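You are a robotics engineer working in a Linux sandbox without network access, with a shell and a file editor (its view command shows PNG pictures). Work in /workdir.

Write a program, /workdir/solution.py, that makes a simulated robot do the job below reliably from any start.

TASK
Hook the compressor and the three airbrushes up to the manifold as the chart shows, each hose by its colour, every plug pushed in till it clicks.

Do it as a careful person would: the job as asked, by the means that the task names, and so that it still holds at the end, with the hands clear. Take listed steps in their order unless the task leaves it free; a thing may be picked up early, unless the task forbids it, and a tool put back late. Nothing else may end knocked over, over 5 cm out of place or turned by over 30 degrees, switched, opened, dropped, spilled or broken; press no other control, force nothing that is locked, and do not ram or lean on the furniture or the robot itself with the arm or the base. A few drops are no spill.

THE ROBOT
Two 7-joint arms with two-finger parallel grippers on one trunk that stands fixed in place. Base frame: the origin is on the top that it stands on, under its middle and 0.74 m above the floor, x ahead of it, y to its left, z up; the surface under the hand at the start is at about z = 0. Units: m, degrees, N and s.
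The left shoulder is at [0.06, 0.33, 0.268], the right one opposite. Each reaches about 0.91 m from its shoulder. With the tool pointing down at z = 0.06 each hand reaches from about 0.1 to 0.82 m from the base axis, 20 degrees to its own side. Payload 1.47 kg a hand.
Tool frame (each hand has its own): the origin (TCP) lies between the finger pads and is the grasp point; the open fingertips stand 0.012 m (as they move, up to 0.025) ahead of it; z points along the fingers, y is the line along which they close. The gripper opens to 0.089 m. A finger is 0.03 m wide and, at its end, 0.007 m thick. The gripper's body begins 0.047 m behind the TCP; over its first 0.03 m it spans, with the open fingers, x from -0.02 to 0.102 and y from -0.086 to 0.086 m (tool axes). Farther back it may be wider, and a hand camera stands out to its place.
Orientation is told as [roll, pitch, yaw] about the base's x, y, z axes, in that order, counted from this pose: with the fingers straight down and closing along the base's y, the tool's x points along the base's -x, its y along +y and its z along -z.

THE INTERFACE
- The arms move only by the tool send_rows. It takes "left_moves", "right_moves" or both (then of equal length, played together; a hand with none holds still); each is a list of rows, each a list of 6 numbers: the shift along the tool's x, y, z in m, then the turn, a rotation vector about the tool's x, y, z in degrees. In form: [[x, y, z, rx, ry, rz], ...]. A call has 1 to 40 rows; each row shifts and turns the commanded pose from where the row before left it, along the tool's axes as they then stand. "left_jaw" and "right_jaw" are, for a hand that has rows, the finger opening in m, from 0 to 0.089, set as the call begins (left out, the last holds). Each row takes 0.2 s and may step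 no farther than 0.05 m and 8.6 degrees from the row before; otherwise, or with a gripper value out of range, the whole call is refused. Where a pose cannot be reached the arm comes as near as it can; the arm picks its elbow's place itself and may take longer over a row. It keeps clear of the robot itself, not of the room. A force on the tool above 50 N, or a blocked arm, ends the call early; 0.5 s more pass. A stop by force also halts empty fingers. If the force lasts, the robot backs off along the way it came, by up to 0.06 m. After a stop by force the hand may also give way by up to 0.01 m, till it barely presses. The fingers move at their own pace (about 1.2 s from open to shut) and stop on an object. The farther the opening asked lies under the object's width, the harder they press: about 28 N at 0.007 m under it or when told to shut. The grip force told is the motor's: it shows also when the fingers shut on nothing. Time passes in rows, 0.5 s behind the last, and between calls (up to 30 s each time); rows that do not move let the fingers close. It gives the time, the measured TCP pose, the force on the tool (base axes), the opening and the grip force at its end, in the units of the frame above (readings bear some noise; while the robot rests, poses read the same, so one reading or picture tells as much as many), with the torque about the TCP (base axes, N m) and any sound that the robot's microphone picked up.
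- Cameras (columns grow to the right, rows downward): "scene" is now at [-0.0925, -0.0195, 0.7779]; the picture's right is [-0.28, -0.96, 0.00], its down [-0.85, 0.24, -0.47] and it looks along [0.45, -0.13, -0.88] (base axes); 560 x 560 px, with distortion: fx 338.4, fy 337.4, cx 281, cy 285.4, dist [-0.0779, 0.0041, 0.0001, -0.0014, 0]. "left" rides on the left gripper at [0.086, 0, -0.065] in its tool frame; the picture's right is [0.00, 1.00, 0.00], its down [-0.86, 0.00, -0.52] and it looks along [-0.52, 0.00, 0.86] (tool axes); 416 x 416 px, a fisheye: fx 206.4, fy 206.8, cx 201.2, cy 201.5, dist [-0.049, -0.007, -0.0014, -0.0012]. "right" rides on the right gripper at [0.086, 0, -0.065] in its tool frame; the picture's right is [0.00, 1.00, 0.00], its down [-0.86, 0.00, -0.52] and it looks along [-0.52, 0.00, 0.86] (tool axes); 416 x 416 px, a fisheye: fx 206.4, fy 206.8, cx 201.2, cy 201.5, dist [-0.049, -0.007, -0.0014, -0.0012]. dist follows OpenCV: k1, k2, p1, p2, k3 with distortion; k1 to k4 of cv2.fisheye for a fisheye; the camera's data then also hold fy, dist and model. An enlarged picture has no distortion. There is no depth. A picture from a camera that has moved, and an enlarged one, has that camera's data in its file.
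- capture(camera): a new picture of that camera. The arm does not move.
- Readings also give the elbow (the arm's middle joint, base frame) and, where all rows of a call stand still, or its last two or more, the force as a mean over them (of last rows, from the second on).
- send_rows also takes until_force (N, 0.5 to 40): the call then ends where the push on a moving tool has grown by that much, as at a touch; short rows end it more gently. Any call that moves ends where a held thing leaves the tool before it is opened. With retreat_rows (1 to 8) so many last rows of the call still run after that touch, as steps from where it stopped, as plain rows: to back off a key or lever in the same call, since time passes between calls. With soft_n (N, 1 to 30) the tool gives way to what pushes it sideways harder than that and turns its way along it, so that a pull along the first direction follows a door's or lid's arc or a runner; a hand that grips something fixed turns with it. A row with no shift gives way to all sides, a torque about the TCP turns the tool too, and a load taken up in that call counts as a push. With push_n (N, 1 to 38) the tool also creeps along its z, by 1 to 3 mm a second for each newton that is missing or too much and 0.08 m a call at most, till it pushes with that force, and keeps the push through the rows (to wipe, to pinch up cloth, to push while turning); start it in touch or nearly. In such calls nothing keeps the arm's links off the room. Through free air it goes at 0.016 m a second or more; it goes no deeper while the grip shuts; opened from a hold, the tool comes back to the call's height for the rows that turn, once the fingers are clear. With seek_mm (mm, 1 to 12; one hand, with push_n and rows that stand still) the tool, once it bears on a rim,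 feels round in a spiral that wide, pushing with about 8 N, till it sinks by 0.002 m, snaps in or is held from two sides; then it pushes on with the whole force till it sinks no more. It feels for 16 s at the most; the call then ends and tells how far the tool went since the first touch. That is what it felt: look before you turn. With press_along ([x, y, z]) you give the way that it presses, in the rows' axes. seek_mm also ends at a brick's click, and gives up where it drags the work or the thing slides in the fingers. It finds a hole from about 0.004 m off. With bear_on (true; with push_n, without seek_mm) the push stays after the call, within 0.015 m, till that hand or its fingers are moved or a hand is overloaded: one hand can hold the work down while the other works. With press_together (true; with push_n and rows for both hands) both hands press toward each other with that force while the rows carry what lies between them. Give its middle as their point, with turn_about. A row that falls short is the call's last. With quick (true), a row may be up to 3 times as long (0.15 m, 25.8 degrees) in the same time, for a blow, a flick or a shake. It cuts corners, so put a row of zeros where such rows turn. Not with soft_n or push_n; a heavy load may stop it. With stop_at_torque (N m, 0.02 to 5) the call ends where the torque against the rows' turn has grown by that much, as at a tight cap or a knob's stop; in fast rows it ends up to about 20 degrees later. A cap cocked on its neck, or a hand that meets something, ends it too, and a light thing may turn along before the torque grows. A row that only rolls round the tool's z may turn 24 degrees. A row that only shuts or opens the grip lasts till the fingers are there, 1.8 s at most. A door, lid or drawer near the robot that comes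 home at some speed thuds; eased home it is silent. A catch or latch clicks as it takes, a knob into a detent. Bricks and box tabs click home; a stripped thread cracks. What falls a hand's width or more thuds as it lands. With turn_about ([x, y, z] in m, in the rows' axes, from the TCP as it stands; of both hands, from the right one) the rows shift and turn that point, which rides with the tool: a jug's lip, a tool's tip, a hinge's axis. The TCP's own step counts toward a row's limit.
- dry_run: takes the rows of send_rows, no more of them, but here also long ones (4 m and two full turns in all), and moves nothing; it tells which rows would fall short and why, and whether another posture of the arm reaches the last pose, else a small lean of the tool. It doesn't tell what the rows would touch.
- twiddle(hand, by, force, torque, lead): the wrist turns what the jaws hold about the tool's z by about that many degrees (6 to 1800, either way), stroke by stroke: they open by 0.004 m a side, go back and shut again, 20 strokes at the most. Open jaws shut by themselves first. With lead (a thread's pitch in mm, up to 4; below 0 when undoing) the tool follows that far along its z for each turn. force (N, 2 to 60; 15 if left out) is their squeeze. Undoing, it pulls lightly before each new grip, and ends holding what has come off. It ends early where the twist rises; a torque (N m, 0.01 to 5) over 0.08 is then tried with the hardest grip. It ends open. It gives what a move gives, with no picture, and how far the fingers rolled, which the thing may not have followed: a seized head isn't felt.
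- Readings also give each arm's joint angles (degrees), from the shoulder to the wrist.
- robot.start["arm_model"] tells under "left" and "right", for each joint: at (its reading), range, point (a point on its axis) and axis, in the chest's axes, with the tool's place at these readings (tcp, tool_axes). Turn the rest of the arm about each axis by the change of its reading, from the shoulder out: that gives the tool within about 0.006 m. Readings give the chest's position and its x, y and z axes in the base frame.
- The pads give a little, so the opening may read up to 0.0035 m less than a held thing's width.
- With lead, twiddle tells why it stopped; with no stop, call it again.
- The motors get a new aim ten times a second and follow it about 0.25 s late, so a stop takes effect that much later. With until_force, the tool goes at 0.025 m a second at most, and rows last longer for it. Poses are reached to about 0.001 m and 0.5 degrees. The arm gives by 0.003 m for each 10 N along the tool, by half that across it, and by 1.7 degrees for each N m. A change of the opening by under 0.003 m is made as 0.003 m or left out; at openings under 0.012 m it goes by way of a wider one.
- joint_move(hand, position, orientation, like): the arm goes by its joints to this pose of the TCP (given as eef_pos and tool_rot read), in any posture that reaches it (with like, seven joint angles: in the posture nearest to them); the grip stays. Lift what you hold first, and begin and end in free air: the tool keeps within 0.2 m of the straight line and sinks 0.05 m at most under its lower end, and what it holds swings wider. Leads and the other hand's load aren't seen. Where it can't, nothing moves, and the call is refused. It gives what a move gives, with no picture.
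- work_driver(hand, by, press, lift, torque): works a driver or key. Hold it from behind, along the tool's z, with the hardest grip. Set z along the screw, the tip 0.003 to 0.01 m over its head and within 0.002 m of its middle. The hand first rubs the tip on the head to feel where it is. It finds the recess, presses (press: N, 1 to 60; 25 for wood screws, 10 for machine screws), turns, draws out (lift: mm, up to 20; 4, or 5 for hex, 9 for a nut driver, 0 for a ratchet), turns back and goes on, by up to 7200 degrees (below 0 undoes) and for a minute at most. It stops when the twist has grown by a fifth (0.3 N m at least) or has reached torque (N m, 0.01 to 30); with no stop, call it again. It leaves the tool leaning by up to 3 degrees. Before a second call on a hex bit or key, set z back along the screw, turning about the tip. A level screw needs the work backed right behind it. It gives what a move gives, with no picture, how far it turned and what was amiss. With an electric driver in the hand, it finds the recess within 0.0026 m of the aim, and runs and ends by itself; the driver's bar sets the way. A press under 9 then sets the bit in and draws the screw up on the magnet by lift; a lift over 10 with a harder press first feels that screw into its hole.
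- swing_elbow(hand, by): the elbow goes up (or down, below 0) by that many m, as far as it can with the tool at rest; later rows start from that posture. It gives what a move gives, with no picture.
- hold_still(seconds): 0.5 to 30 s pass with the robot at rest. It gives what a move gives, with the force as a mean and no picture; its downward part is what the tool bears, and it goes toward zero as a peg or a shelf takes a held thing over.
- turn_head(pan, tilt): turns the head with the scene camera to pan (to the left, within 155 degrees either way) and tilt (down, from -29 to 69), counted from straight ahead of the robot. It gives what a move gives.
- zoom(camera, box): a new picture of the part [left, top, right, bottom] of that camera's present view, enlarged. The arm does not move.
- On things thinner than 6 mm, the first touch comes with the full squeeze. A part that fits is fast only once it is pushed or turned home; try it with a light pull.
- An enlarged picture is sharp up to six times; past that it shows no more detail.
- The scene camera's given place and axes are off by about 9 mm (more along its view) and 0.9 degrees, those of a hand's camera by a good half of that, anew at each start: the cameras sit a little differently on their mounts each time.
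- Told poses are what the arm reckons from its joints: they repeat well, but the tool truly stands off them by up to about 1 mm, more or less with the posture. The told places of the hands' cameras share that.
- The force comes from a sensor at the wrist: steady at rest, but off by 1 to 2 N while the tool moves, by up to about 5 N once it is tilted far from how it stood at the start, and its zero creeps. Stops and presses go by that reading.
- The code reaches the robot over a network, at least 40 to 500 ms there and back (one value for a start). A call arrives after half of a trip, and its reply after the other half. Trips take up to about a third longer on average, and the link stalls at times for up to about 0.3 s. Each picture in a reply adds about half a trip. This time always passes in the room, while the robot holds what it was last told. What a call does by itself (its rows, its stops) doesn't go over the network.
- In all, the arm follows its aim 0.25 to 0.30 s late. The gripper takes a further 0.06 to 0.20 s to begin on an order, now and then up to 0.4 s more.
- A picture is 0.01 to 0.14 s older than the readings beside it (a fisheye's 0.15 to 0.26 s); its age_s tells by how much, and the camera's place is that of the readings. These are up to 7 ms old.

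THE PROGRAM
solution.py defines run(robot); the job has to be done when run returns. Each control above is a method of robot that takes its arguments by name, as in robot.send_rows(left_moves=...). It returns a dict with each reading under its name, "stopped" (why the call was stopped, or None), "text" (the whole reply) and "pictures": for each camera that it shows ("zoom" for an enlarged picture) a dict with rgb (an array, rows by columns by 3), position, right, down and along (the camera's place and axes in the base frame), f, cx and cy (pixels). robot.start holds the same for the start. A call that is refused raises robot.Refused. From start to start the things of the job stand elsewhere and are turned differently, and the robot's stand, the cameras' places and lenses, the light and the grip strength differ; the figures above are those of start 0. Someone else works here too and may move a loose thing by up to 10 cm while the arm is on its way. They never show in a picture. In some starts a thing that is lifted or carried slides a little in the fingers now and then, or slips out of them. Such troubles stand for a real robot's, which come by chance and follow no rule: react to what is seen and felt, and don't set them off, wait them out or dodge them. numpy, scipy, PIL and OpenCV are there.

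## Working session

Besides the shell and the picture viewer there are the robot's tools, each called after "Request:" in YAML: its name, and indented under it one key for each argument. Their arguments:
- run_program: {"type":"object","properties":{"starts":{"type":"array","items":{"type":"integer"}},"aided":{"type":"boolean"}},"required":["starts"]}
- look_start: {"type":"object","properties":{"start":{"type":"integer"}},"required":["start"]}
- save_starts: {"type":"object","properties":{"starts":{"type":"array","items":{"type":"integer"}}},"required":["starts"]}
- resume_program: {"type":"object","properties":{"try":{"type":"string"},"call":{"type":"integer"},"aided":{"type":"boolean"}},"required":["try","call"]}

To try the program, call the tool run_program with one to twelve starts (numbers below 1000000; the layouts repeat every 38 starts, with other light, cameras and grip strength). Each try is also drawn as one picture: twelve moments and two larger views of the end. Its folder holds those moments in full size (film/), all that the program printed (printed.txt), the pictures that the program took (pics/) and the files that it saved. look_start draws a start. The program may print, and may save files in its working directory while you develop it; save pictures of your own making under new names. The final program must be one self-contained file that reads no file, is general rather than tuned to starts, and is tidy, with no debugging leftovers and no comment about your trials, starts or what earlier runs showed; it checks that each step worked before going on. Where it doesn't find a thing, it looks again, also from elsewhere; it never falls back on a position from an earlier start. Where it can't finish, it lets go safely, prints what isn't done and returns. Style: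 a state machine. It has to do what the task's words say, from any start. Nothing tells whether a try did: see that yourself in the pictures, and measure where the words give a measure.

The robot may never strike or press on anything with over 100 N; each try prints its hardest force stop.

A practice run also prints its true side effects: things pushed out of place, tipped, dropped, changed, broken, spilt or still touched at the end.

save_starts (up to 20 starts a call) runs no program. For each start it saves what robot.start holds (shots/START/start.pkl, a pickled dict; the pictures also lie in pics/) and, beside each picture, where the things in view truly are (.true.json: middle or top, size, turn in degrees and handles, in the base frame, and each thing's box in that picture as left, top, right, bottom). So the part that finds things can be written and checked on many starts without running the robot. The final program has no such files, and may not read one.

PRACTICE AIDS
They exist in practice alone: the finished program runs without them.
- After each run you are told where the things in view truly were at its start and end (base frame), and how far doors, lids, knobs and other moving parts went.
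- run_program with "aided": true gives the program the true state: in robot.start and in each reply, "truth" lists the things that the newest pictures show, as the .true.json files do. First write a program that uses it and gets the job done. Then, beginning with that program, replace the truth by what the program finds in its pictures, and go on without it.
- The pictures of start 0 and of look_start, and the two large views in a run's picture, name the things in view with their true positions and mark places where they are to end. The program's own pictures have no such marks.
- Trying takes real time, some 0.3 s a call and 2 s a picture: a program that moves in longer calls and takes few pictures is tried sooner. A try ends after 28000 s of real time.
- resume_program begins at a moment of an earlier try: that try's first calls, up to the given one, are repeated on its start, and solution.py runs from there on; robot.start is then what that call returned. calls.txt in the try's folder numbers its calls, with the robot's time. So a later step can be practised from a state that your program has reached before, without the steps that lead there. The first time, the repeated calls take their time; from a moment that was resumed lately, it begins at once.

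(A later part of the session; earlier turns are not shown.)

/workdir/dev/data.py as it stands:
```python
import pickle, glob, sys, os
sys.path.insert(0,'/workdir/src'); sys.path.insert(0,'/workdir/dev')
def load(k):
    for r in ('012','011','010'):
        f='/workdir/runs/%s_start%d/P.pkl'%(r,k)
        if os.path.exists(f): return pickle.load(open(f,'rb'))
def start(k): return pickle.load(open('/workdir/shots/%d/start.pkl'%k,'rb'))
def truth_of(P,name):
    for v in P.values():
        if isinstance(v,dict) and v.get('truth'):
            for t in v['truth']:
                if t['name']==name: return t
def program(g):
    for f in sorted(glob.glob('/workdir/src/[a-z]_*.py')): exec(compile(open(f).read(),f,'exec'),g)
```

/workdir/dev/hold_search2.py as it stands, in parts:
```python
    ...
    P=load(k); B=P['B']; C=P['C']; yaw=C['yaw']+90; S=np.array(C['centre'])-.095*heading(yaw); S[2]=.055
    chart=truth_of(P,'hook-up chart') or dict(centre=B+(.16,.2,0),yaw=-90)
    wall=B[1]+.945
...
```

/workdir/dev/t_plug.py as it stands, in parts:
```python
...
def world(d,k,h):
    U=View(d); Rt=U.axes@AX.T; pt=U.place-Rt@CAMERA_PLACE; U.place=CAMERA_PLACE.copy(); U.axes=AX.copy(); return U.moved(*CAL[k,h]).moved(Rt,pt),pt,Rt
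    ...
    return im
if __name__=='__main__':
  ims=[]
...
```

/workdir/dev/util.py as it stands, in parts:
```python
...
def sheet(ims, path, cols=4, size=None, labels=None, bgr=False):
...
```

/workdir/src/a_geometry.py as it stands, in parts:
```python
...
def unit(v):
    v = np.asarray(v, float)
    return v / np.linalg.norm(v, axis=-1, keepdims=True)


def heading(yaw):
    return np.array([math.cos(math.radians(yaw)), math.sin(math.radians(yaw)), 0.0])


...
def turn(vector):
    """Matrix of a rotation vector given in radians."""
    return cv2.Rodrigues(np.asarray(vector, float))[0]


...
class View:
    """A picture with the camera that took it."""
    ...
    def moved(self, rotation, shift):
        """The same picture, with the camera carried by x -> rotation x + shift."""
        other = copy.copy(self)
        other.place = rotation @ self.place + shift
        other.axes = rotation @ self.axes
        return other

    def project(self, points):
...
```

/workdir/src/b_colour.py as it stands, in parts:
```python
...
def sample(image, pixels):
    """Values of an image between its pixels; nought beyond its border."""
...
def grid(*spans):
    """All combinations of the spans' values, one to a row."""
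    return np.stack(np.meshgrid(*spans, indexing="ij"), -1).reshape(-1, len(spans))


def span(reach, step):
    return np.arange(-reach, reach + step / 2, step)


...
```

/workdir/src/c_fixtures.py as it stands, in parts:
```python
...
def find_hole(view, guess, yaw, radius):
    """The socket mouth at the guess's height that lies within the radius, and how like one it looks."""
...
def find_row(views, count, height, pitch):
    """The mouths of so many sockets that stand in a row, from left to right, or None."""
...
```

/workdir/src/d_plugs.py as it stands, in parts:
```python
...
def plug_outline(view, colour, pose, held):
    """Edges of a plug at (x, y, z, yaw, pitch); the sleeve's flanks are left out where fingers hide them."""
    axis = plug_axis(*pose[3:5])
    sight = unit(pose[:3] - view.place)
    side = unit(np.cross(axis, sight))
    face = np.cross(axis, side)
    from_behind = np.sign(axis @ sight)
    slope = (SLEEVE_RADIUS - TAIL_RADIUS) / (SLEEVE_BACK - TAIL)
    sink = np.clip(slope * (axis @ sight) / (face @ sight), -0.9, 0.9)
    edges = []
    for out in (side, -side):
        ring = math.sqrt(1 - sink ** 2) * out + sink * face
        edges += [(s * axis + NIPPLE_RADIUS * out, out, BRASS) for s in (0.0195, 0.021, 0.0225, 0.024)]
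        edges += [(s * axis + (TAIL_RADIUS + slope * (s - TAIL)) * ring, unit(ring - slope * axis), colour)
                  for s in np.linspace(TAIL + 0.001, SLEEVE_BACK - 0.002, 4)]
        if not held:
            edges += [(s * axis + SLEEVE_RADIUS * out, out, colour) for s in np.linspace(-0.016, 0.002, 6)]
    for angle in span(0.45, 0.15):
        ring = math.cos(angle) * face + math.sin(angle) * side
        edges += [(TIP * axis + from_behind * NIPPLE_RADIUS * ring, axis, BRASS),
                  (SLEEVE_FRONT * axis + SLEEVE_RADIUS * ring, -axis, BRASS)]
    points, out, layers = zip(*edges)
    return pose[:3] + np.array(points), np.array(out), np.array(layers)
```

```bash
cd /workdir && sed -i 's/^TIP, HEX_FRONT, SLEEVE_FRONT, SLEEVE_BACK, TAIL = .*/TIP, HEX_FRONT, SLEEVE_FRONT, SLEEVE_BACK, TAIL = 0.0238, 0.011, 0.0027, -0.018, -0.025/; s/^NIPPLE_RADIUS, SLEEVE_RADIUS, TAIL_RADIUS = .*/NIPPLE_RADIUS, SLEEVE_RADIUS, TAIL_RADIUS = 0.00345, 0.0079, 0.0044/; s/(0.0195, 0.021, 0.0225, 0.024)/(0.019, 0.0205, 0.022, 0.0235)/' src/d_plugs.py && python dev/t_plug2.py && python dev/t_plug.py
```

```text
aabove      1 0.88 along 0.1 nip -0.00 taper [-0.01  0.05  0.11  0.1 ] sleeve 0.05 tip -0.03 front 0.47 px/mm 5.1
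babove      2 0.93 along -0.3 nip 0.04 taper [0.14 0.21 0.26 0.31] sleeve -0.05 tip -0.05 front 0.18 px/mm 4.8
cabove      0 1.00 along 1.3 nip 0.05 taper [-0.1  -0.09 -0.03  0.01] sleeve -0.18 tip 0.05 front -0.19 px/mm 5.1
alift       1 0.63 along -1.1 nip 0.13 taper [-0.68 -0.61 -0.47 -0.37] sleeve 0.00 tip -0.22 front 0.30 px/mm 4.6
afront      1 0.67 along 0.5 nip 0.24 taper [-0.18 -0.02  0.04  0.09] sleeve 0.00 tip 0.10 front -0.67 px/mm 3.5
blift       2 0.77 along -1.3 nip -0.16 taper [-0.22 -0.19 -0.13 -0.03] sleeve 0.00 tip -0.64 front 0.00 px/mm 4.4
bfront      2 0.70 along -0.1 nip 0.29 taper [-0.15 -0.12 -0.05  0.09] sleeve 0.00 tip -0.00 front -0.49 px/mm 3.4
clift       0 0.73 along -0.2 nip -0.02 taper [-0.59 -0.45 -0.42 -0.38] sleeve 0.00 tip -0.00 front 0.00 px/mm 4.7
cfront      0 0.67 along 0.9 nip -0.16 taper [-0.05 -0.04 -0.06 -0.01] sleeve 0.00 tip -0.05 front -1.26 px/mm 3.6
plugleft0   1 0.86 along 0.4 nip 0.01 taper [0.1  0.17 0.2  0.25] sleeve 0.07 tip -0.00 front 0.38 px/mm 4.7
plugright0  2 0.38 along -0.0 nip -0.87 taper [0.08 0.19 0.2  0.27] sleeve -0.06 tip -1.93 front 0.04 px/mm 4.8
plugleft0   1 1.00 along 1.1 nip 0.08 taper [0.1  0.12 0.22 0.26] sleeve -0.01 tip -0.02 front 0.24 px/mm 4.7
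plugleft1   2 0.83 along 0.2 nip 0.06 taper [-0.04  0.05  0.09  0.16] sleeve -0.13 tip -0.05 front 0.38 px/mm 4.7
plugright0  1 0.86 along -0.1 nip -0.02 taper [0.25 0.33 0.41 0.47] sleeve 0.05 tip 0.05 front 0.00 px/mm 4.6
plugright1  2 0.98 along -0.5 nip -0.03 taper [0.06 0.11 0.18 0.26] sleeve -0.15 tip -0.10 front 0.11 px/mm 4.6
aabove left 1.00 [ 1.4 -0.7  2.2] [97.4 -1.6] 97.0 90 in tool [-5.3 -0.8 79.7] 0.06
ashut left 0.80 [ 1.2 -1.7  1. ] [96.7 -0.2] 97.0 90 in tool [-5.8 -0.  17.9] 0.07
alift left 0.90 [ 0.8  1.  -1.5] [97.1 -0.4] 96.0 90 in tool [-8.5 -0.  19.8] 0.07
afront left 0.83 [ 2.1  0.2 -1.4] [0.4 1.5] 0.0 90 in tool [-8.8  0.  20. ] 0.07
babove right 1.00 [0.2 1.6 2.6] [-84.1  -1.4] 96.0 90 in tool [-6.4  1.1 80.8] 0.07
blift right 0.97 [ 0.6  0.9 -0.1] [-83.7  -1. ] 96.0 90 in tool [-5.5 -0.  19. ] 0.07
bfront right 0.83 [ 1.4  0.8 -1.1] [0.8 1.4] 179.0 90 in tool [-6.6  0.1 20.2] 0.08
cabove left 1.00 [ 1.6  1.8 -1. ] [67.3  1.3] 67.0 90 in tool [-0.8 -4.2 83.4] 0.07
cshut left 0.80 [ 1.6  2.1 -2.2] [73.4  1.2] 73.0 90 in tool [-2.6 -0.  21. ] 0.05
clift left 0.87 [ 1.4  2.  -2.5] [73.4  0.8] 73.0 90 in tool [-2.   0.  20.5] 0.05
cfront left 0.87 [ 4.3 -0.  -3.5] [0.2 3.1] 0.0 90 in tool [-3.9  0.1 22.1] 0.07
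anear left 0.57 [-2.9 -0.7  2.2] [-1.  -5.5] 0.0 90 in tool [-4.4 -0.6 17. ] 0.08
```

```bash
cd /workdir && cat > dev/t_geo.py <<'E'
exec(open('dev/t_plug.py').read().split("if __name__")[0])
np.set_printoptions(precision=1,suppress=True,linewidth=220)
# scene camera corrected by true sockets, then look at label / chart corners
def scene_fix(P):
    B=P['B']; tm=np.array([[B[0]-.043,B[1]+d,.055] for d in (.39,.33,.27,.21)]); ta=np.array([[B[0]-.043,B[1]+d,.093] for d in (.085,0,-.085)])
    V=View(P['man']); m=find_row([V],4,.055,.06); a=find_row([View(P['ab'])],3,.093,.085)
    rays=unit(np.r_[m,a]-V.place); X=np.r_[tm,ta]
    def res(p):
        return np.r_[((unit(X-V.place-p[:3])-rays@turn(p[3:]).T)/.0012).ravel(),p/np.r_[[.007]*3,[.01]*3]]
    p=least_squares(res,np.zeros(6)).x; R=turn(p[3:]); return R,V.place+p[:3]-R@V.place
if __name__=='__main__':
  ims=[]
  for k in (0,1,6,16):
    P=load(k); C=P['C']; yaw=C['yaw']+90; S=np.array(C['centre'])-.095*heading(yaw); S[2]=.055
    V,p,R=world(P['scomp'],k,'right') if 'scomp' in P else (None,0,0)
    W=View(P['comp']).moved(*scene_fix(P))
    print(k,(find_hole(W,S,yaw,.008)[0]-S)*1000)
    for U in (V,W):
        if U is None: continue
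        g=grid(span(.07,.00025)[::-1]+.055,-span(.07,.00025)); X=S*[1,1,0]+.03*heading(yaw)+g[:,:1]*UP+g[:,1:]*heading(yaw+90)
        im=np.uint8(sample(U.rgb,U.project(X)).reshape(561,561,3)); im[::40,::4]=255; im[::4,::40]=255; ims.append(im)
  for k in (0,1,6,16):
    P=load(k); c=truth_of(P,'hook-up chart'); W=View(P['scene']).moved(*scene_fix(P)); yaw=c['yaw']+90
    g=grid(span(.28,.001)[::-1]+.2,-span(.28,.001)); X=np.array(c['centre'])*[1,1,0]+g[:,:1]*UP+g[:,1:]*heading(yaw+90)
    im=np.uint8(sample(W.rgb,W.project(X)).reshape(561,561,3)); im[::40,::4]=255; im[::4,::40]=255; ims.append(im)
  sheet(ims,'v/g.png',cols=4,size=480)
E
python dev/t_geo.py
```

```text
0 [-0.9 -0.4 -0. ]
1 [-0.4 -0.8 -0. ]
6 [ 0.4  1.2 -0. ]
16 [-0.1 -0.2  0. ]
```

View /workdir/v/g.png

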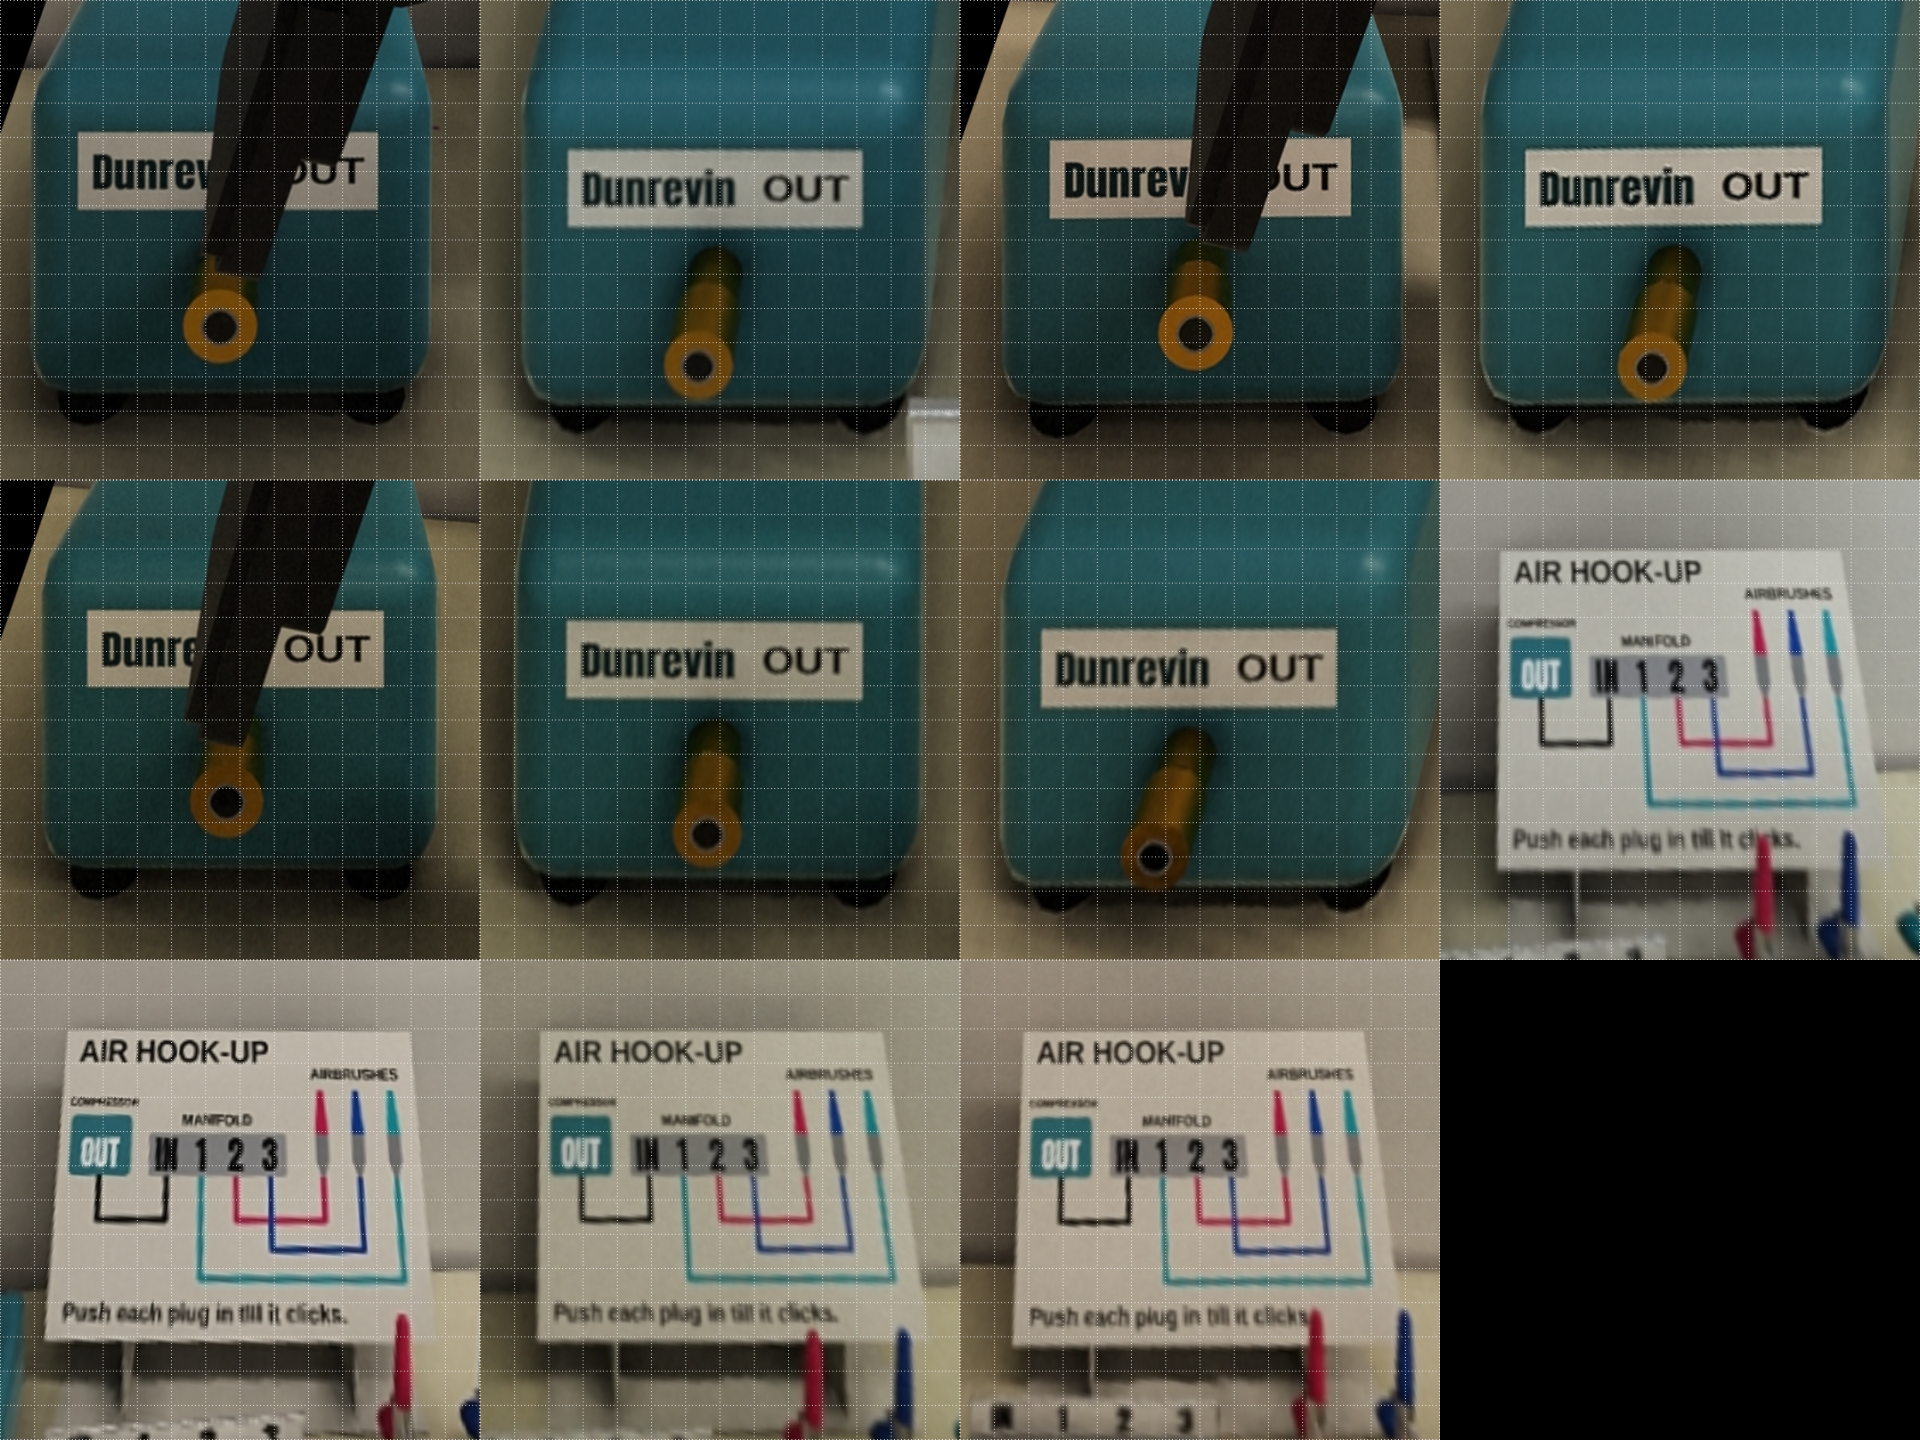

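```bash
cd /workdir && ls -la . src dev && cat src/a_geometry.py
```

```text
.:
total 44
drwxr-xr-x  9 agent agent 4096 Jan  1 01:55 .
drwxr-xr-x 22 root  root  4096 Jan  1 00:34 ..
drwxr-xr-x  2 agent agent 4096 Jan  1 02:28 dev
drwxr-xr-x  2 agent agent 4096 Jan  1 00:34 pics
drwxr-xr-x 33 agent agent 4096 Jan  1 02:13 runs
drwxr-xr-x 22 agent agent 4096 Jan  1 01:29 shots
-rw-r--r--  1 agent agent 5448 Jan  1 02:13 solution.py
drwxr-xr-x  2 agent agent 4096 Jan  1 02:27 src
drwxr-xr-x  3 agent agent 4096 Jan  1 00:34 start0
drwxr-xr-x  2 agent agent 4096 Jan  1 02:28 v

dev:
total 136
drwxr-xr-x 2 agent agent 4096 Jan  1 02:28 .
drwxr-xr-x 9 agent agent 4096 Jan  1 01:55 ..
-rw-r--r-- 1 agent agent 4470 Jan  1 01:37 base.py
-rw-r--r-- 1 agent agent 6773 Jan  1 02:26 cal.pkl
-rw-r--r-- 1 agent agent 5450 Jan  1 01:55 collect1.py
-rw-r--r-- 1 agent agent 5913 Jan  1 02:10 collect2.py
-rw-r--r-- 1 agent agent  625 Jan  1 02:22 data.py
-rw-r--r-- 1 agent agent 2012 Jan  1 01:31 explore1.py
-rw-r--r-- 1 agent agent 2096 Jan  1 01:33 explore2.py
-rw-r--r-- 1 agent agent 2056 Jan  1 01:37 explore3.py
-rw-r--r-- 1 agent agent 2754 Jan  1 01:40 explore4.py
-rw-r--r-- 1 agent agent 2441 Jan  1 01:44 explore5.py
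-rw-r--r-- 1 agent agent 1201 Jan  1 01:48 explore6.py
-rw-r--r-- 1 agent agent  978 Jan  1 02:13 explore7.py
-rw-r--r-- 1 agent agent 4245 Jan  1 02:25 finger.pkl
-rw-r--r-- 1 agent agent 2009 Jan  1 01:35 fit1.py
-rw-r--r-- 1 agent agent 4837 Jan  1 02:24 fit_finger.py
-rw-r--r-- 1 agent agent 1998 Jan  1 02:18 hold_search.py
-rw-r--r-- 1 agent agent 1994 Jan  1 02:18 hold_search2.py
-rw-r--r-- 1 agent agent 1235 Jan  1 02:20 hue_stats.py
-rw-r--r-- 1 agent agent 1159 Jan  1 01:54 kin0.py
-rw-r--r-- 1 agent agent 1155 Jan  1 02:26 t_fing.py
-rw-r--r-- 1 agent agent  794 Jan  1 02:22 t_fing0.py
-rw-r--r-- 1 agent agent 1721 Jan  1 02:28 t_geo.py
-rw-r--r-- 1 agent agent  694 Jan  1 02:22 t_holes.py
-rw-r--r-- 1 agent agent 1584 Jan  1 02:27 t_plug.py
-rw-r--r-- 1 agent agent 1733 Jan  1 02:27 t_plug2.py
-rw-r--r-- 1 agent agent  693 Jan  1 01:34 util.py

src:
total 36
drwxr-xr-x 2 agent agent 4096 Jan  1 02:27 .
drwxr-xr-x 9 agent agent 4096 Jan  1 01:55 ..
-rw-r--r-- 1 agent agent 9738 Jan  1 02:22 a_geometry.py
-rw-r--r-- 1 agent agent 4678 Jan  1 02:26 b_colour.py
-rw-r--r-- 1 agent agent 2896 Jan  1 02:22 c_fixtures.py
-rw-r--r-- 1 agent agent 3000 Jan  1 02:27 d_plugs.py
"""Hooks a compressor and three airbrushes up to a manifold, as the chart on the bench shows."""
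import copy
import functools
import math

import cv2
import numpy as np
from scipy import ndimage
from scipy.optimize import least_squares
from scipy.spatial.transform import Rotation

HANDS = ("left", "right")
UP = np.array([0.0, 0.0, 1.0])
TOOL_DOWN = np.diag([-1.0, 1.0, -1.0])


# ---------------------------------------------------------------- geometry

def unit(v):
    v = np.asarray(v, float)
    return v / np.linalg.norm(v, axis=-1, keepdims=True)


def heading(yaw):
    return np.array([math.cos(math.radians(yaw)), math.sin(math.radians(yaw)), 0.0])


def yaw_of(v):
    return math.degrees(math.atan2(v[1], v[0]))


def wrap(angle, middle=0.0):
    return (angle - middle + 180.0) % 360.0 - 180.0 + middle


def turn(vector):
    """Matrix of a rotation vector given in radians."""
    return cv2.Rodrigues(np.asarray(vector, float))[0]


def tool_axes(roll=0.0, pitch=0.0, yaw=0.0):
    return Rotation.from_euler("xyz", [roll, pitch, yaw], degrees=True).as_matrix() @ TOOL_DOWN


def tool_angles(axes):
    return Rotation.from_matrix(axes @ TOOL_DOWN).as_euler("xyz", degrees=True)


class View:
    """A picture with the camera that took it."""

    def __init__(self, picture):
        self.rgb = picture.get("rgb")
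        self.place = np.array(picture["position"], float)
        u, _, vt = np.linalg.svd(np.array([picture["right"], picture["down"], picture["along"]], float).T)
        self.axes = u @ vt
        self.focal = np.array([picture["f"], picture.get("fy", picture["f"])], float)
        self.centre = np.array([picture["cx"], picture["cy"]], float)
        self.model = picture.get("model")
        self.dist = np.array(picture.get("dist", ()), float)

    def paint(self):
        return paint_of(self.rgb)

    def moved(self, rotation, shift):
        """The same picture, with the camera carried by x -> rotation x + shift."""
        other = copy.copy(self)
        other.place = rotation @ self.place + shift
        other.axes = rotation @ self.axes
        return other

    def project(self, points):
        c = (np.asarray(points, float) - self.place) @ self.axes
        if self.model == "fisheye":
            r = np.hypot(c[..., 0], c[..., 1]) + 1e-12
            t = np.arctan2(r, c[..., 2])
            gain = t * np.polyval(np.r_[self.dist[::-1], 1.0], t * t) / r
            return c[..., :2] * gain[..., None] * self.focal + self.centre
        x, y = (c[..., i] / np.maximum(c[..., 2], 1e-4) for i in (0, 1))
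        if self.dist.size:
            k1, k2, p1, p2, k3 = self.dist
            r2 = np.minimum(x * x + y * y, 3.0)
            gain = 1 + r2 * (k1 + r2 * (k2 + r2 * k3))
            x, y = (x * gain + 2 * p1 * x * y + p2 * (r2 + 2 * x * x),
                    y * gain + p1 * (r2 + 2 * y * y) + 2 * p2 * x * y)
        return np.stack([x, y], -1) * self.focal + self.centre

    def rays(self, pixels):
        pixels = np.asarray(pixels, float)
        flat = ((pixels - self.centre) / self.focal).reshape(-1, 1, 2)
        if self.model == "fisheye":
            flat = cv2.fisheye.undistortPoints(flat, np.eye(3), self.dist)
        elif self.dist.size:
            flat = cv2.undistortPoints(flat, np.eye(3), self.dist)
        rays = unit(np.c_[flat.reshape(-1, 2), np.ones(len(flat))]) @ self.axes.T
        return rays.reshape(pixels.shape[:-1] + (3,))

    def at_height(self, pixels, z):
        rays = self.rays(pixels)
        return self.place + rays * ((z - self.place[2]) / rays[..., 2])[..., None]

    def scale(self, point):
        """Pixels to the metre at that point."""
        return self.focal[0] / max((np.asarray(point) - self.place) @ self.axes[:, 2], 1e-3)


class Chain:
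    """Kinematics of one arm."""

    def __init__(self, model, chest):
        self.zero = np.radians(model["at"])
        self.limits = np.array(model["range"], float)
        self.points = np.array(model["point"]) + chest
        self.axes = unit(model["axis"])
        self.tcp = np.array(model["tcp"]) + chest
        self.tool = np.array(model["tool_axes"]).T
        self.side = np.sign(self.points[0, 1])
        self.shoulder = self.points[1]

    def frames(self, joints):
        """Point and axis of each joint, and the tool's place and axes."""
        rotation, shift = np.eye(3), np.zeros(3)
        points, axes = np.empty((7, 3)), np.empty((7, 3))
        for i, angle in enumerate(np.radians(joints) - self.zero):
            points[i] = rotation @ self.points[i] + shift
            axes[i] = rotation @ self.axes[i]
            rotation = rotation @ turn(self.axes[i] * angle)
            shift = points[i] - rotation @ self.points[i]
        return points, axes, rotation @ self.tcp + shift, rotation @ self.tool

    def solve(self, place, axes, seed, held):
        """Joint angles near the seed that reach the pose while one joint is held, or None."""
        joints = np.array(seed, float)
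        free = [i for i in range(7) if i != held]
        for _ in range(25):
            points, spins, tcp, tool = self.frames(joints)
            error = np.r_[place - tcp, 0.2 * cv2.Rodrigues(axes @ tool.T)[0].ravel()]
            if np.linalg.norm(error) < 5e-4:
                return joints
            jacobian = np.c_[np.cross(spins, tcp - points), 0.2 * spins].T[:, free]
            step = np.degrees(jacobian.T @ np.linalg.solve(jacobian @ jacobian.T + 1e-4 * np.eye(6), error))
            joints[free] += step * min(1.0, 25.0 / max(np.abs(step).max(), 1e-9))
        return None

    def postures(self, place, yaw, axes):
        """Postures that reach a pose, from the one with the elbow on top outward, each with its swing.

        The last joint counts the whole turn that the yaw tells, so it may lie beyond its range.
        """
        bearing = yaw_of(place - 0.25 * axes[:, 2] - self.shoulder)
        seed = [-self.side * bearing, 10.0, 0.0, 125.0, 0.0, 45.0, -180.0 + self.side * (yaw - bearing)]
        first = self.solve(place, axes, seed, 2)
        if first is None:
            return []
        found = [(0.0, first)]
        for way in (-1, 1):
            joints = first
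            for swing in range(10, 70, 10):
                joints = self.solve(place, axes, joints + np.eye(7)[6] * 10 * way, 6)
                if joints is None:
                    break
                found.append((swing, joints))
        return found

    def slack(self, joints):
        """Degrees left to the nearest joint limit."""
        return float(np.minimum(joints - self.limits[:, 0], self.limits[:, 1] - joints).min())

    def balls(self, joints):
        """Spheres (x, y, z, radius) that hold the arm from its shoulder to its flange."""
        points, axes, tcp, tool = self.frames(joints)
        shoulder, elbow, wrist, flange = points[1], points[3], points[4], points[6]
        balls = []
        for share, bulge in ((0.0, 0.075), (0.3, 0.07), (0.6, 0.02), (0.85, 0.0)):
            middle = shoulder + share * (points[2] - shoulder)
            balls += [np.r_[middle + sign * bulge * axes[1], 0.055] for sign in (-1, 1)]
        for share, bulge in ((0.0, 0.085), (0.2, 0.08), (0.4, 0.04), (0.6, 0.0), (0.8, 0.02), (1.0, 0.03)):
            middle = elbow + share * (wrist - elbow)
            spin = axes[3] if share < 0.5 else axes[5]
            balls += [np.r_[middle + sign * bulge * spin, 0.055] for sign in (-1, 1)]
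        balls += [np.r_[flange - back * tool[:, 2], 0.05] for back in (0.0, 0.05, 0.1)]
        return np.array(balls)


def tip_reach(opening):
    """How far the fingertips stand ahead of the TCP."""
    return math.sqrt(0.055 ** 2 - (opening / 2 - 0.009) ** 2) - 0.030


def gripper_balls(place, axes, opening):
    """Spheres (x, y, z, radius) that hold the gripper and its camera."""
    half, tip = opening / 2, tip_reach(opening)
    finger = [(x, half + 0.0035, tip - back, 0.0035) for x in (-0.0115, 0.0, 0.0115) for back in (0.0035, 0.015)]
    finger += [(x, half + out, tip - back, radius) for x in (-0.009, 0.009)
               for out, back, radius in ((0.007, 0.027, 0.007), (0.007, 0.038, 0.007),
                                         (0.016, 0.05, 0.009), (0.026, 0.061, 0.009))]
    finger += [(0.0, 0.036, -0.062, 0.02), (0.0, 0.02, -0.1, 0.036)]
    body = [(0.0, 0.0, -0.067, 0.022), (0.0, 0.0, -0.14, 0.042),
            (0.086, 0.0, -0.068, 0.022), (0.073, 0.0, -0.1, 0.018), (0.055, 0.0, -0.135, 0.018)]
    balls = np.array(finger + [(x, -y, z, r) for x, y, z, r in finger] + body)
    return np.c_[balls[:, :3] @ axes.T + place, balls[:, 3]]


class Box:
    """An upright box, given by its spans in a frame that is turned about the vertical."""

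    def __init__(self, origin, yaw, along, across, height):
        self.origin = np.array([origin[0], origin[1], 0.0])
        self.axes = np.array([heading(yaw), heading(yaw + 90), UP]).T
        self.low, self.high = np.array([along, across, height], float).T

    def gap(self, balls):
        local = (balls[:, :3] - self.origin) @ self.axes
        out = np.maximum(self.low - local, local - self.high)
        return float((np.linalg.norm(np.maximum(out, 0), axis=1) + np.minimum(out.max(1), 0) - balls[:, 3]).min())

    def corners(self):
        picks = np.array([(i, j, k) for i in (0, 1) for j in (0, 1) for k in (0, 1)])
        return np.where(picks, self.high, self.low) @ self.axes.T + self.origin


def least_gap(boxes, balls):
    return min((box.gap(balls) for box in boxes), default=1.0)


def gap_between(balls, others):
    apart = np.linalg.norm(balls[:, None, :3] - others[None, :, :3], axis=2)
    return float((apart - balls[:, None, 3] - others[None, :, 3]).min())
```

```bash
cd /workdir && cat src/b_colour.py src/c_fixtures.py src/d_plugs.py
```

```text
# ---------------------------------------------------------------- colours

BLACK, PINK, BLUE, TEAL, BRASS, LIGHT, WARM, DARK = range(8)
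NAMES = ("black", "pink", "blue", "teal")
HUES = {PINK: (343, 18, 28), BLUE: (227, 12, 19), TEAL: (192, 16, 22), BRASS: (38, 18, 30)}


def ramp(value, start, end):
    return np.clip((value - start) / (end - start), 0.0, 1.0)


def paint_of(rgb):
    """For each pixel how much it is of each hose colour and of brass, how light, warm and dark it is."""
    sample = rgb[::4, ::4].reshape(-1, 3).astype(np.float32) + 1
    top = sample.max(1)
    pale = (sample.min(1) > 0.55 * top) & (top > 60)
    white = np.median(sample[pale & (top >= np.median(top[pale]))], 0) if pale.any() else np.full(3, 160.0)
    even = (cv2.GaussianBlur(rgb.astype(np.float32), (0, 0), 0.6) / white).astype(np.float32)
    hue, depth, light = cv2.split(cv2.cvtColor(even, cv2.COLOR_RGB2HSV))
    vivid = ramp(depth, 0.3, 0.55) * ramp(depth * light, 0.05, 0.11)
    paint = np.empty(rgb.shape[:2] + (8,), np.float32)
    paint[..., BLACK] = ramp(light, 0.38, 0.24) * (1 - vivid)
    for layer, (middle, inner, outer) in HUES.items():
        paint[..., layer] = vivid * ramp(np.abs(wrap(hue - middle)), outer, inner)
    paint[..., LIGHT] = light
    paint[..., WARM] = (even[..., 0] - even[..., 2]) / (light + 0.1)
    paint[..., DARK] = 1 - np.sqrt(light)
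    return paint


def sample(image, pixels):
    """Values of an image between its pixels; nought beyond its border."""
    flat = np.asarray(pixels, np.float32).reshape(-1, 2)
    grid = np.resize(flat, (-(-len(flat) // 1024), 1024, 2))
    layers = image.reshape(image.shape[:2] + (-1,))
    values = [cv2.remap(np.ascontiguousarray(layers[..., i]), grid, None, cv2.INTER_LINEAR).ravel()[:len(flat)]
              for i in range(layers.shape[2])]
    return np.stack(values, -1).reshape(np.shape(pixels)[:-1] + image.shape[2:])


def grid(*spans):
    """All combinations of the spans' values, one to a row."""
    return np.stack(np.meshgrid(*spans, indexing="ij"), -1).reshape(-1, len(spans))


def span(reach, step):
    return np.arange(-reach, reach + step / 2, step)


def fit_outline(view, outline, guess, spread, shifts, blur):
    """Fits a thing's edges to a picture; gives its parameters and the share of the edges that were seen.

    outline(parameters) gives points on the edges, the way out of the thing at each, and the picture's layer
    that fades there. The first three parameters shift the thing; the best of the given shifts starts the fit,
    which then looks for the edges within blur metres.
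    """
    def in_picture(parameters):
        points, out, layers = outline(parameters)
        pixels = view.project(points)
        return points, pixels, unit(view.project(points + 1e-4 * out) - pixels), layers

    def along_normals(pixels, offsets):
        spots = pixels[..., None, :] + offsets[:, None] * normals[:, None]
        values = np.zeros(spots.shape[:-1], np.float32)
        for layer in set(layers):
            values[..., layers == layer, :] = sample(view.paint[..., layer], spots[..., layers == layer, :, :])
        return values

    def misfit(parameters):
        away = ((view.project(outline(parameters)[0]) - edges) * normals).sum(1) * seen / (scale * reach / 3)
        return np.r_[away / (1 + away ** 2) ** 0.35, (parameters - guess) / spread]

    guess = np.array(guess, float)
    fitted = guess.copy()
    points, _, normals, layers = in_picture(fitted)
    scale = view.scale(points.mean(0))
    inside_out = along_normals(view.project(points + shifts[:, None]), scale * blur * np.array([-0.6, 0.6]))
    fitted[:3] += shifts[(inside_out @ [1.0, -1.0]).sum(1).argmax()]
    for reach in (blur, blur / 2, blur / 3):
        _, pixels, normals, layers = in_picture(fitted)
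        offsets = span(scale * reach + 1.5, 0.25)
        fade = -ndimage.gaussian_filter1d(along_normals(pixels, offsets), 4, axis=1, order=1)
        seen = (fade.max(1) > 0.018) & (fade.argmax(1) % (len(offsets) - 1) > 0)
        edges = pixels + offsets[fade.argmax(1), None] * normals
        result = least_squares(misfit, fitted, x_scale=spread, max_nfev=15)
        fitted = result.x
    return fitted, float(np.mean(seen & (np.abs(result.fun[:len(seen)]) < 1.2)))


def polygon_edges(corners, pairs, normal, count):
    """Points along these edges, each with the way to its right as seen against the normal."""
    starts, ends = corners[pairs[:, 0]], corners[pairs[:, 1]]
    points = starts[:, None] + np.linspace(0.2, 0.8, count)[:, None] * (ends - starts)[:, None]
    return points.reshape(-1, 3), np.repeat(unit(np.cross(ends - starts, normal)), count, 0)


# ---------------------------------------------------------------- sockets, compressor and chart

PORT_HEIGHT, PORT_PITCH = 0.055, 0.06
BRUSH_HEIGHT, BRUSH_PITCH = 0.093, 0.085


def socket_likeness(view, mouths, yaw):
    """How much each place looks like a dark hole in a brass face."""
    angles = np.arange(12) * math.pi / 6
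    circle = np.outer(np.cos(angles), heading(yaw + 90)) + np.outer(np.sin(angles), UP)
    spots = np.r_[0.0015 * circle[::3], 0.0033 * circle, 0.0057 * circle]
    seen = sample(view.paint[..., [LIGHT, WARM]], view.project(mouths[:, None] + spots))
    (hole_light, hole_warm), (face_light, face_warm) = seen[:, :16].mean(1).T, seen[:, 16:].mean(1).T
    dullest = np.sort(seen[:, 16:, 1], 1)[:, :4].mean(1)
    return np.minimum(face_warm - hole_warm + 1 - hole_light / (face_light + 0.05), 4 * dullest) / 2


def find_hole(view, guess, yaw, radius):
    """The socket mouth at the guess's height that lies within the radius, and how like one it looks."""
    best = np.array(guess, float)
    for reach, step in ((radius, 0.001), (0.0015, 0.0002)):
        span = np.arange(-reach, reach + 1e-6, step)
        mouths = best + grid(span, span, [0.0])
        likeness = socket_likeness(view, mouths, yaw)
        best = mouths[likeness.argmax()]
    return np.average(mouths, 0, np.maximum(likeness - 0.97 * likeness.max(), 1e-9)), float(likeness.max())


def find_holes(view, height, yaw=0.0):
    """All socket mouths in a picture, supposing that they lie at this height."""
    rows, columns = np.nonzero(ndimage.maximum_filter(view.paint[..., BRASS], 9)
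                               * ndimage.uniform_filter(view.paint[..., BRASS], 25) > 0.06)
    if not len(rows):
        return []
    mouths = view.at_height(np.c_[columns, rows].astype(float), height)
    likeness = socket_likeness(view, mouths, yaw)
    found = []
    while likeness.max() > 0.13 and len(found) < 12:
        mouth = mouths[likeness.argmax()]
        found.append(find_hole(view, mouth, yaw, 0.001))
        likeness[np.linalg.norm(mouths - mouth, axis=1) < 0.02] = 0
    return found


def find_row(views, count, height, pitch):
    """The mouths of so many sockets that stand in a row, from left to right, or None."""
    holes = [hole for view in views for hole in find_holes(view, height)]
    mouths = np.array([mouth for mouth, _ in holes])
    best, row = 0.0, None
    for left in mouths:
        for right in mouths:
            span = left - right
            if abs(np.linalg.norm(span) / (pitch * (count - 1)) - 1) < 0.06 and abs(yaw_of(span) - 90) < 30:
                apart = np.linalg.norm(np.linspace(left, right, count)[:, None] - mouths, axis=2)
                likeness = sum(holes[i][1] for i in apart.argmin(1))
                if apart.min(1).max() < 0.005 and likeness > best:
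                    best, row = likeness, mouths[apart.argmin(1)]
    return row


# ---------------------------------------------------------------- fingers, plugs and hoses

CAMERA_PLACE = np.array([0.0863, 0.0, -0.0646])
CAMERA_AXES = np.array([[0.0, 1.0, 0.0], [-0.856, 0.0, -0.517], [-0.517, 0.0, 0.856]]).T
FINGER = np.array([[16.6, 2.0, 21.8], [17.3, 6.1, 20.9], [12.6, 7.6, 9.4], [6.0, 14.1, 15.9], [8.9, 13.1, -14.0],
                   [-11.2, 1.7, -13.1], [-13.6, -0.2, -11.8], [-15.2, 0.0, 24.9], [13.4, 0.0, 24.9]]) / 1000
FINGER_EDGES = np.array([(0, 1), (1, 2), (2, 3), (3, 4), (5, 6), (6, 7), (7, 8)])
FINGER_OPENING = 0.03

TIP, HEX_FRONT, SLEEVE_FRONT, SLEEVE_BACK, TAIL = 0.0238, 0.011, 0.0027, -0.018, -0.025
NIPPLE_RADIUS, SLEEVE_RADIUS, TAIL_RADIUS = 0.00345, 0.0079, 0.0044
PLUG_HEIGHT = 0.0075


def fit_fingers(view, opening):
    """The turn and shift that bring a hand camera, given in the tool's frame, to its true place; and the fit."""
    def outline(p):
        points, out = polygon_edges(FINGER + [0, (opening + p[6]) / 2, 0], FINGER_EDGES, view.axes[:, 2], 4)
        points, out = np.r_[points, points * [1, -1, 1]], np.r_[out, out * [1, -1, 1]]
        return (points - view.place) @ turn(p[3:6]).T + view.place + p[:3], out, np.full(len(out), DARK)

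    shifts = grid(span(0.014, 0.001), span(0.014, 0.001), span(0.014, 0.002)) @ view.axes.T
    p, share = fit_outline(view, outline, np.zeros(7), [0.005] * 3 + [0.004] * 3 + [0.0003], shifts, 0.0015)
    back = turn(-p[3:6])
    return back, view.place - back @ (view.place + p[:3]), share


def plug_axis(yaw, pitch):
    return np.array([math.cos(yaw) * math.cos(pitch), math.sin(yaw) * math.cos(pitch), math.sin(pitch)])


def plug_outline(view, colour, pose, held):
    """Edges of a plug at (x, y, z, yaw, pitch); the sleeve's flanks are left out where fingers hide them."""
    axis = plug_axis(*pose[3:5])
    sight = unit(pose[:3] - view.place)
    side = unit(np.cross(axis, sight))
    face = np.cross(axis, side)
    from_behind = np.sign(axis @ sight)
    slope = (SLEEVE_RADIUS - TAIL_RADIUS) / (SLEEVE_BACK - TAIL)
    sink = np.clip(slope * (axis @ sight) / (face @ sight), -0.9, 0.9)
    edges = []
    for out in (side, -side):
        ring = math.sqrt(1 - sink ** 2) * out + sink * face
        edges += [(s * axis + NIPPLE_RADIUS * out, out, BRASS) for s in (0.019, 0.0205, 0.022, 0.0235)]
        edges += [(s * axis + (TAIL_RADIUS + slope * (s - TAIL)) * ring, unit(ring - slope * axis), colour)
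                  for s in np.linspace(TAIL + 0.001, SLEEVE_BACK - 0.002, 4)]
        if not held:
            edges += [(s * axis + SLEEVE_RADIUS * out, out, colour) for s in np.linspace(-0.016, 0.002, 6)]
    for angle in span(0.45, 0.15):
        ring = math.cos(angle) * face + math.sin(angle) * side
        edges += [(TIP * axis + from_behind * NIPPLE_RADIUS * ring, axis, BRASS),
                  (SLEEVE_FRONT * axis + SLEEVE_RADIUS * ring, -axis, BRASS)]
    points, out, layers = zip(*edges)
    return pose[:3] + np.array(points), np.array(out), np.array(layers)
```

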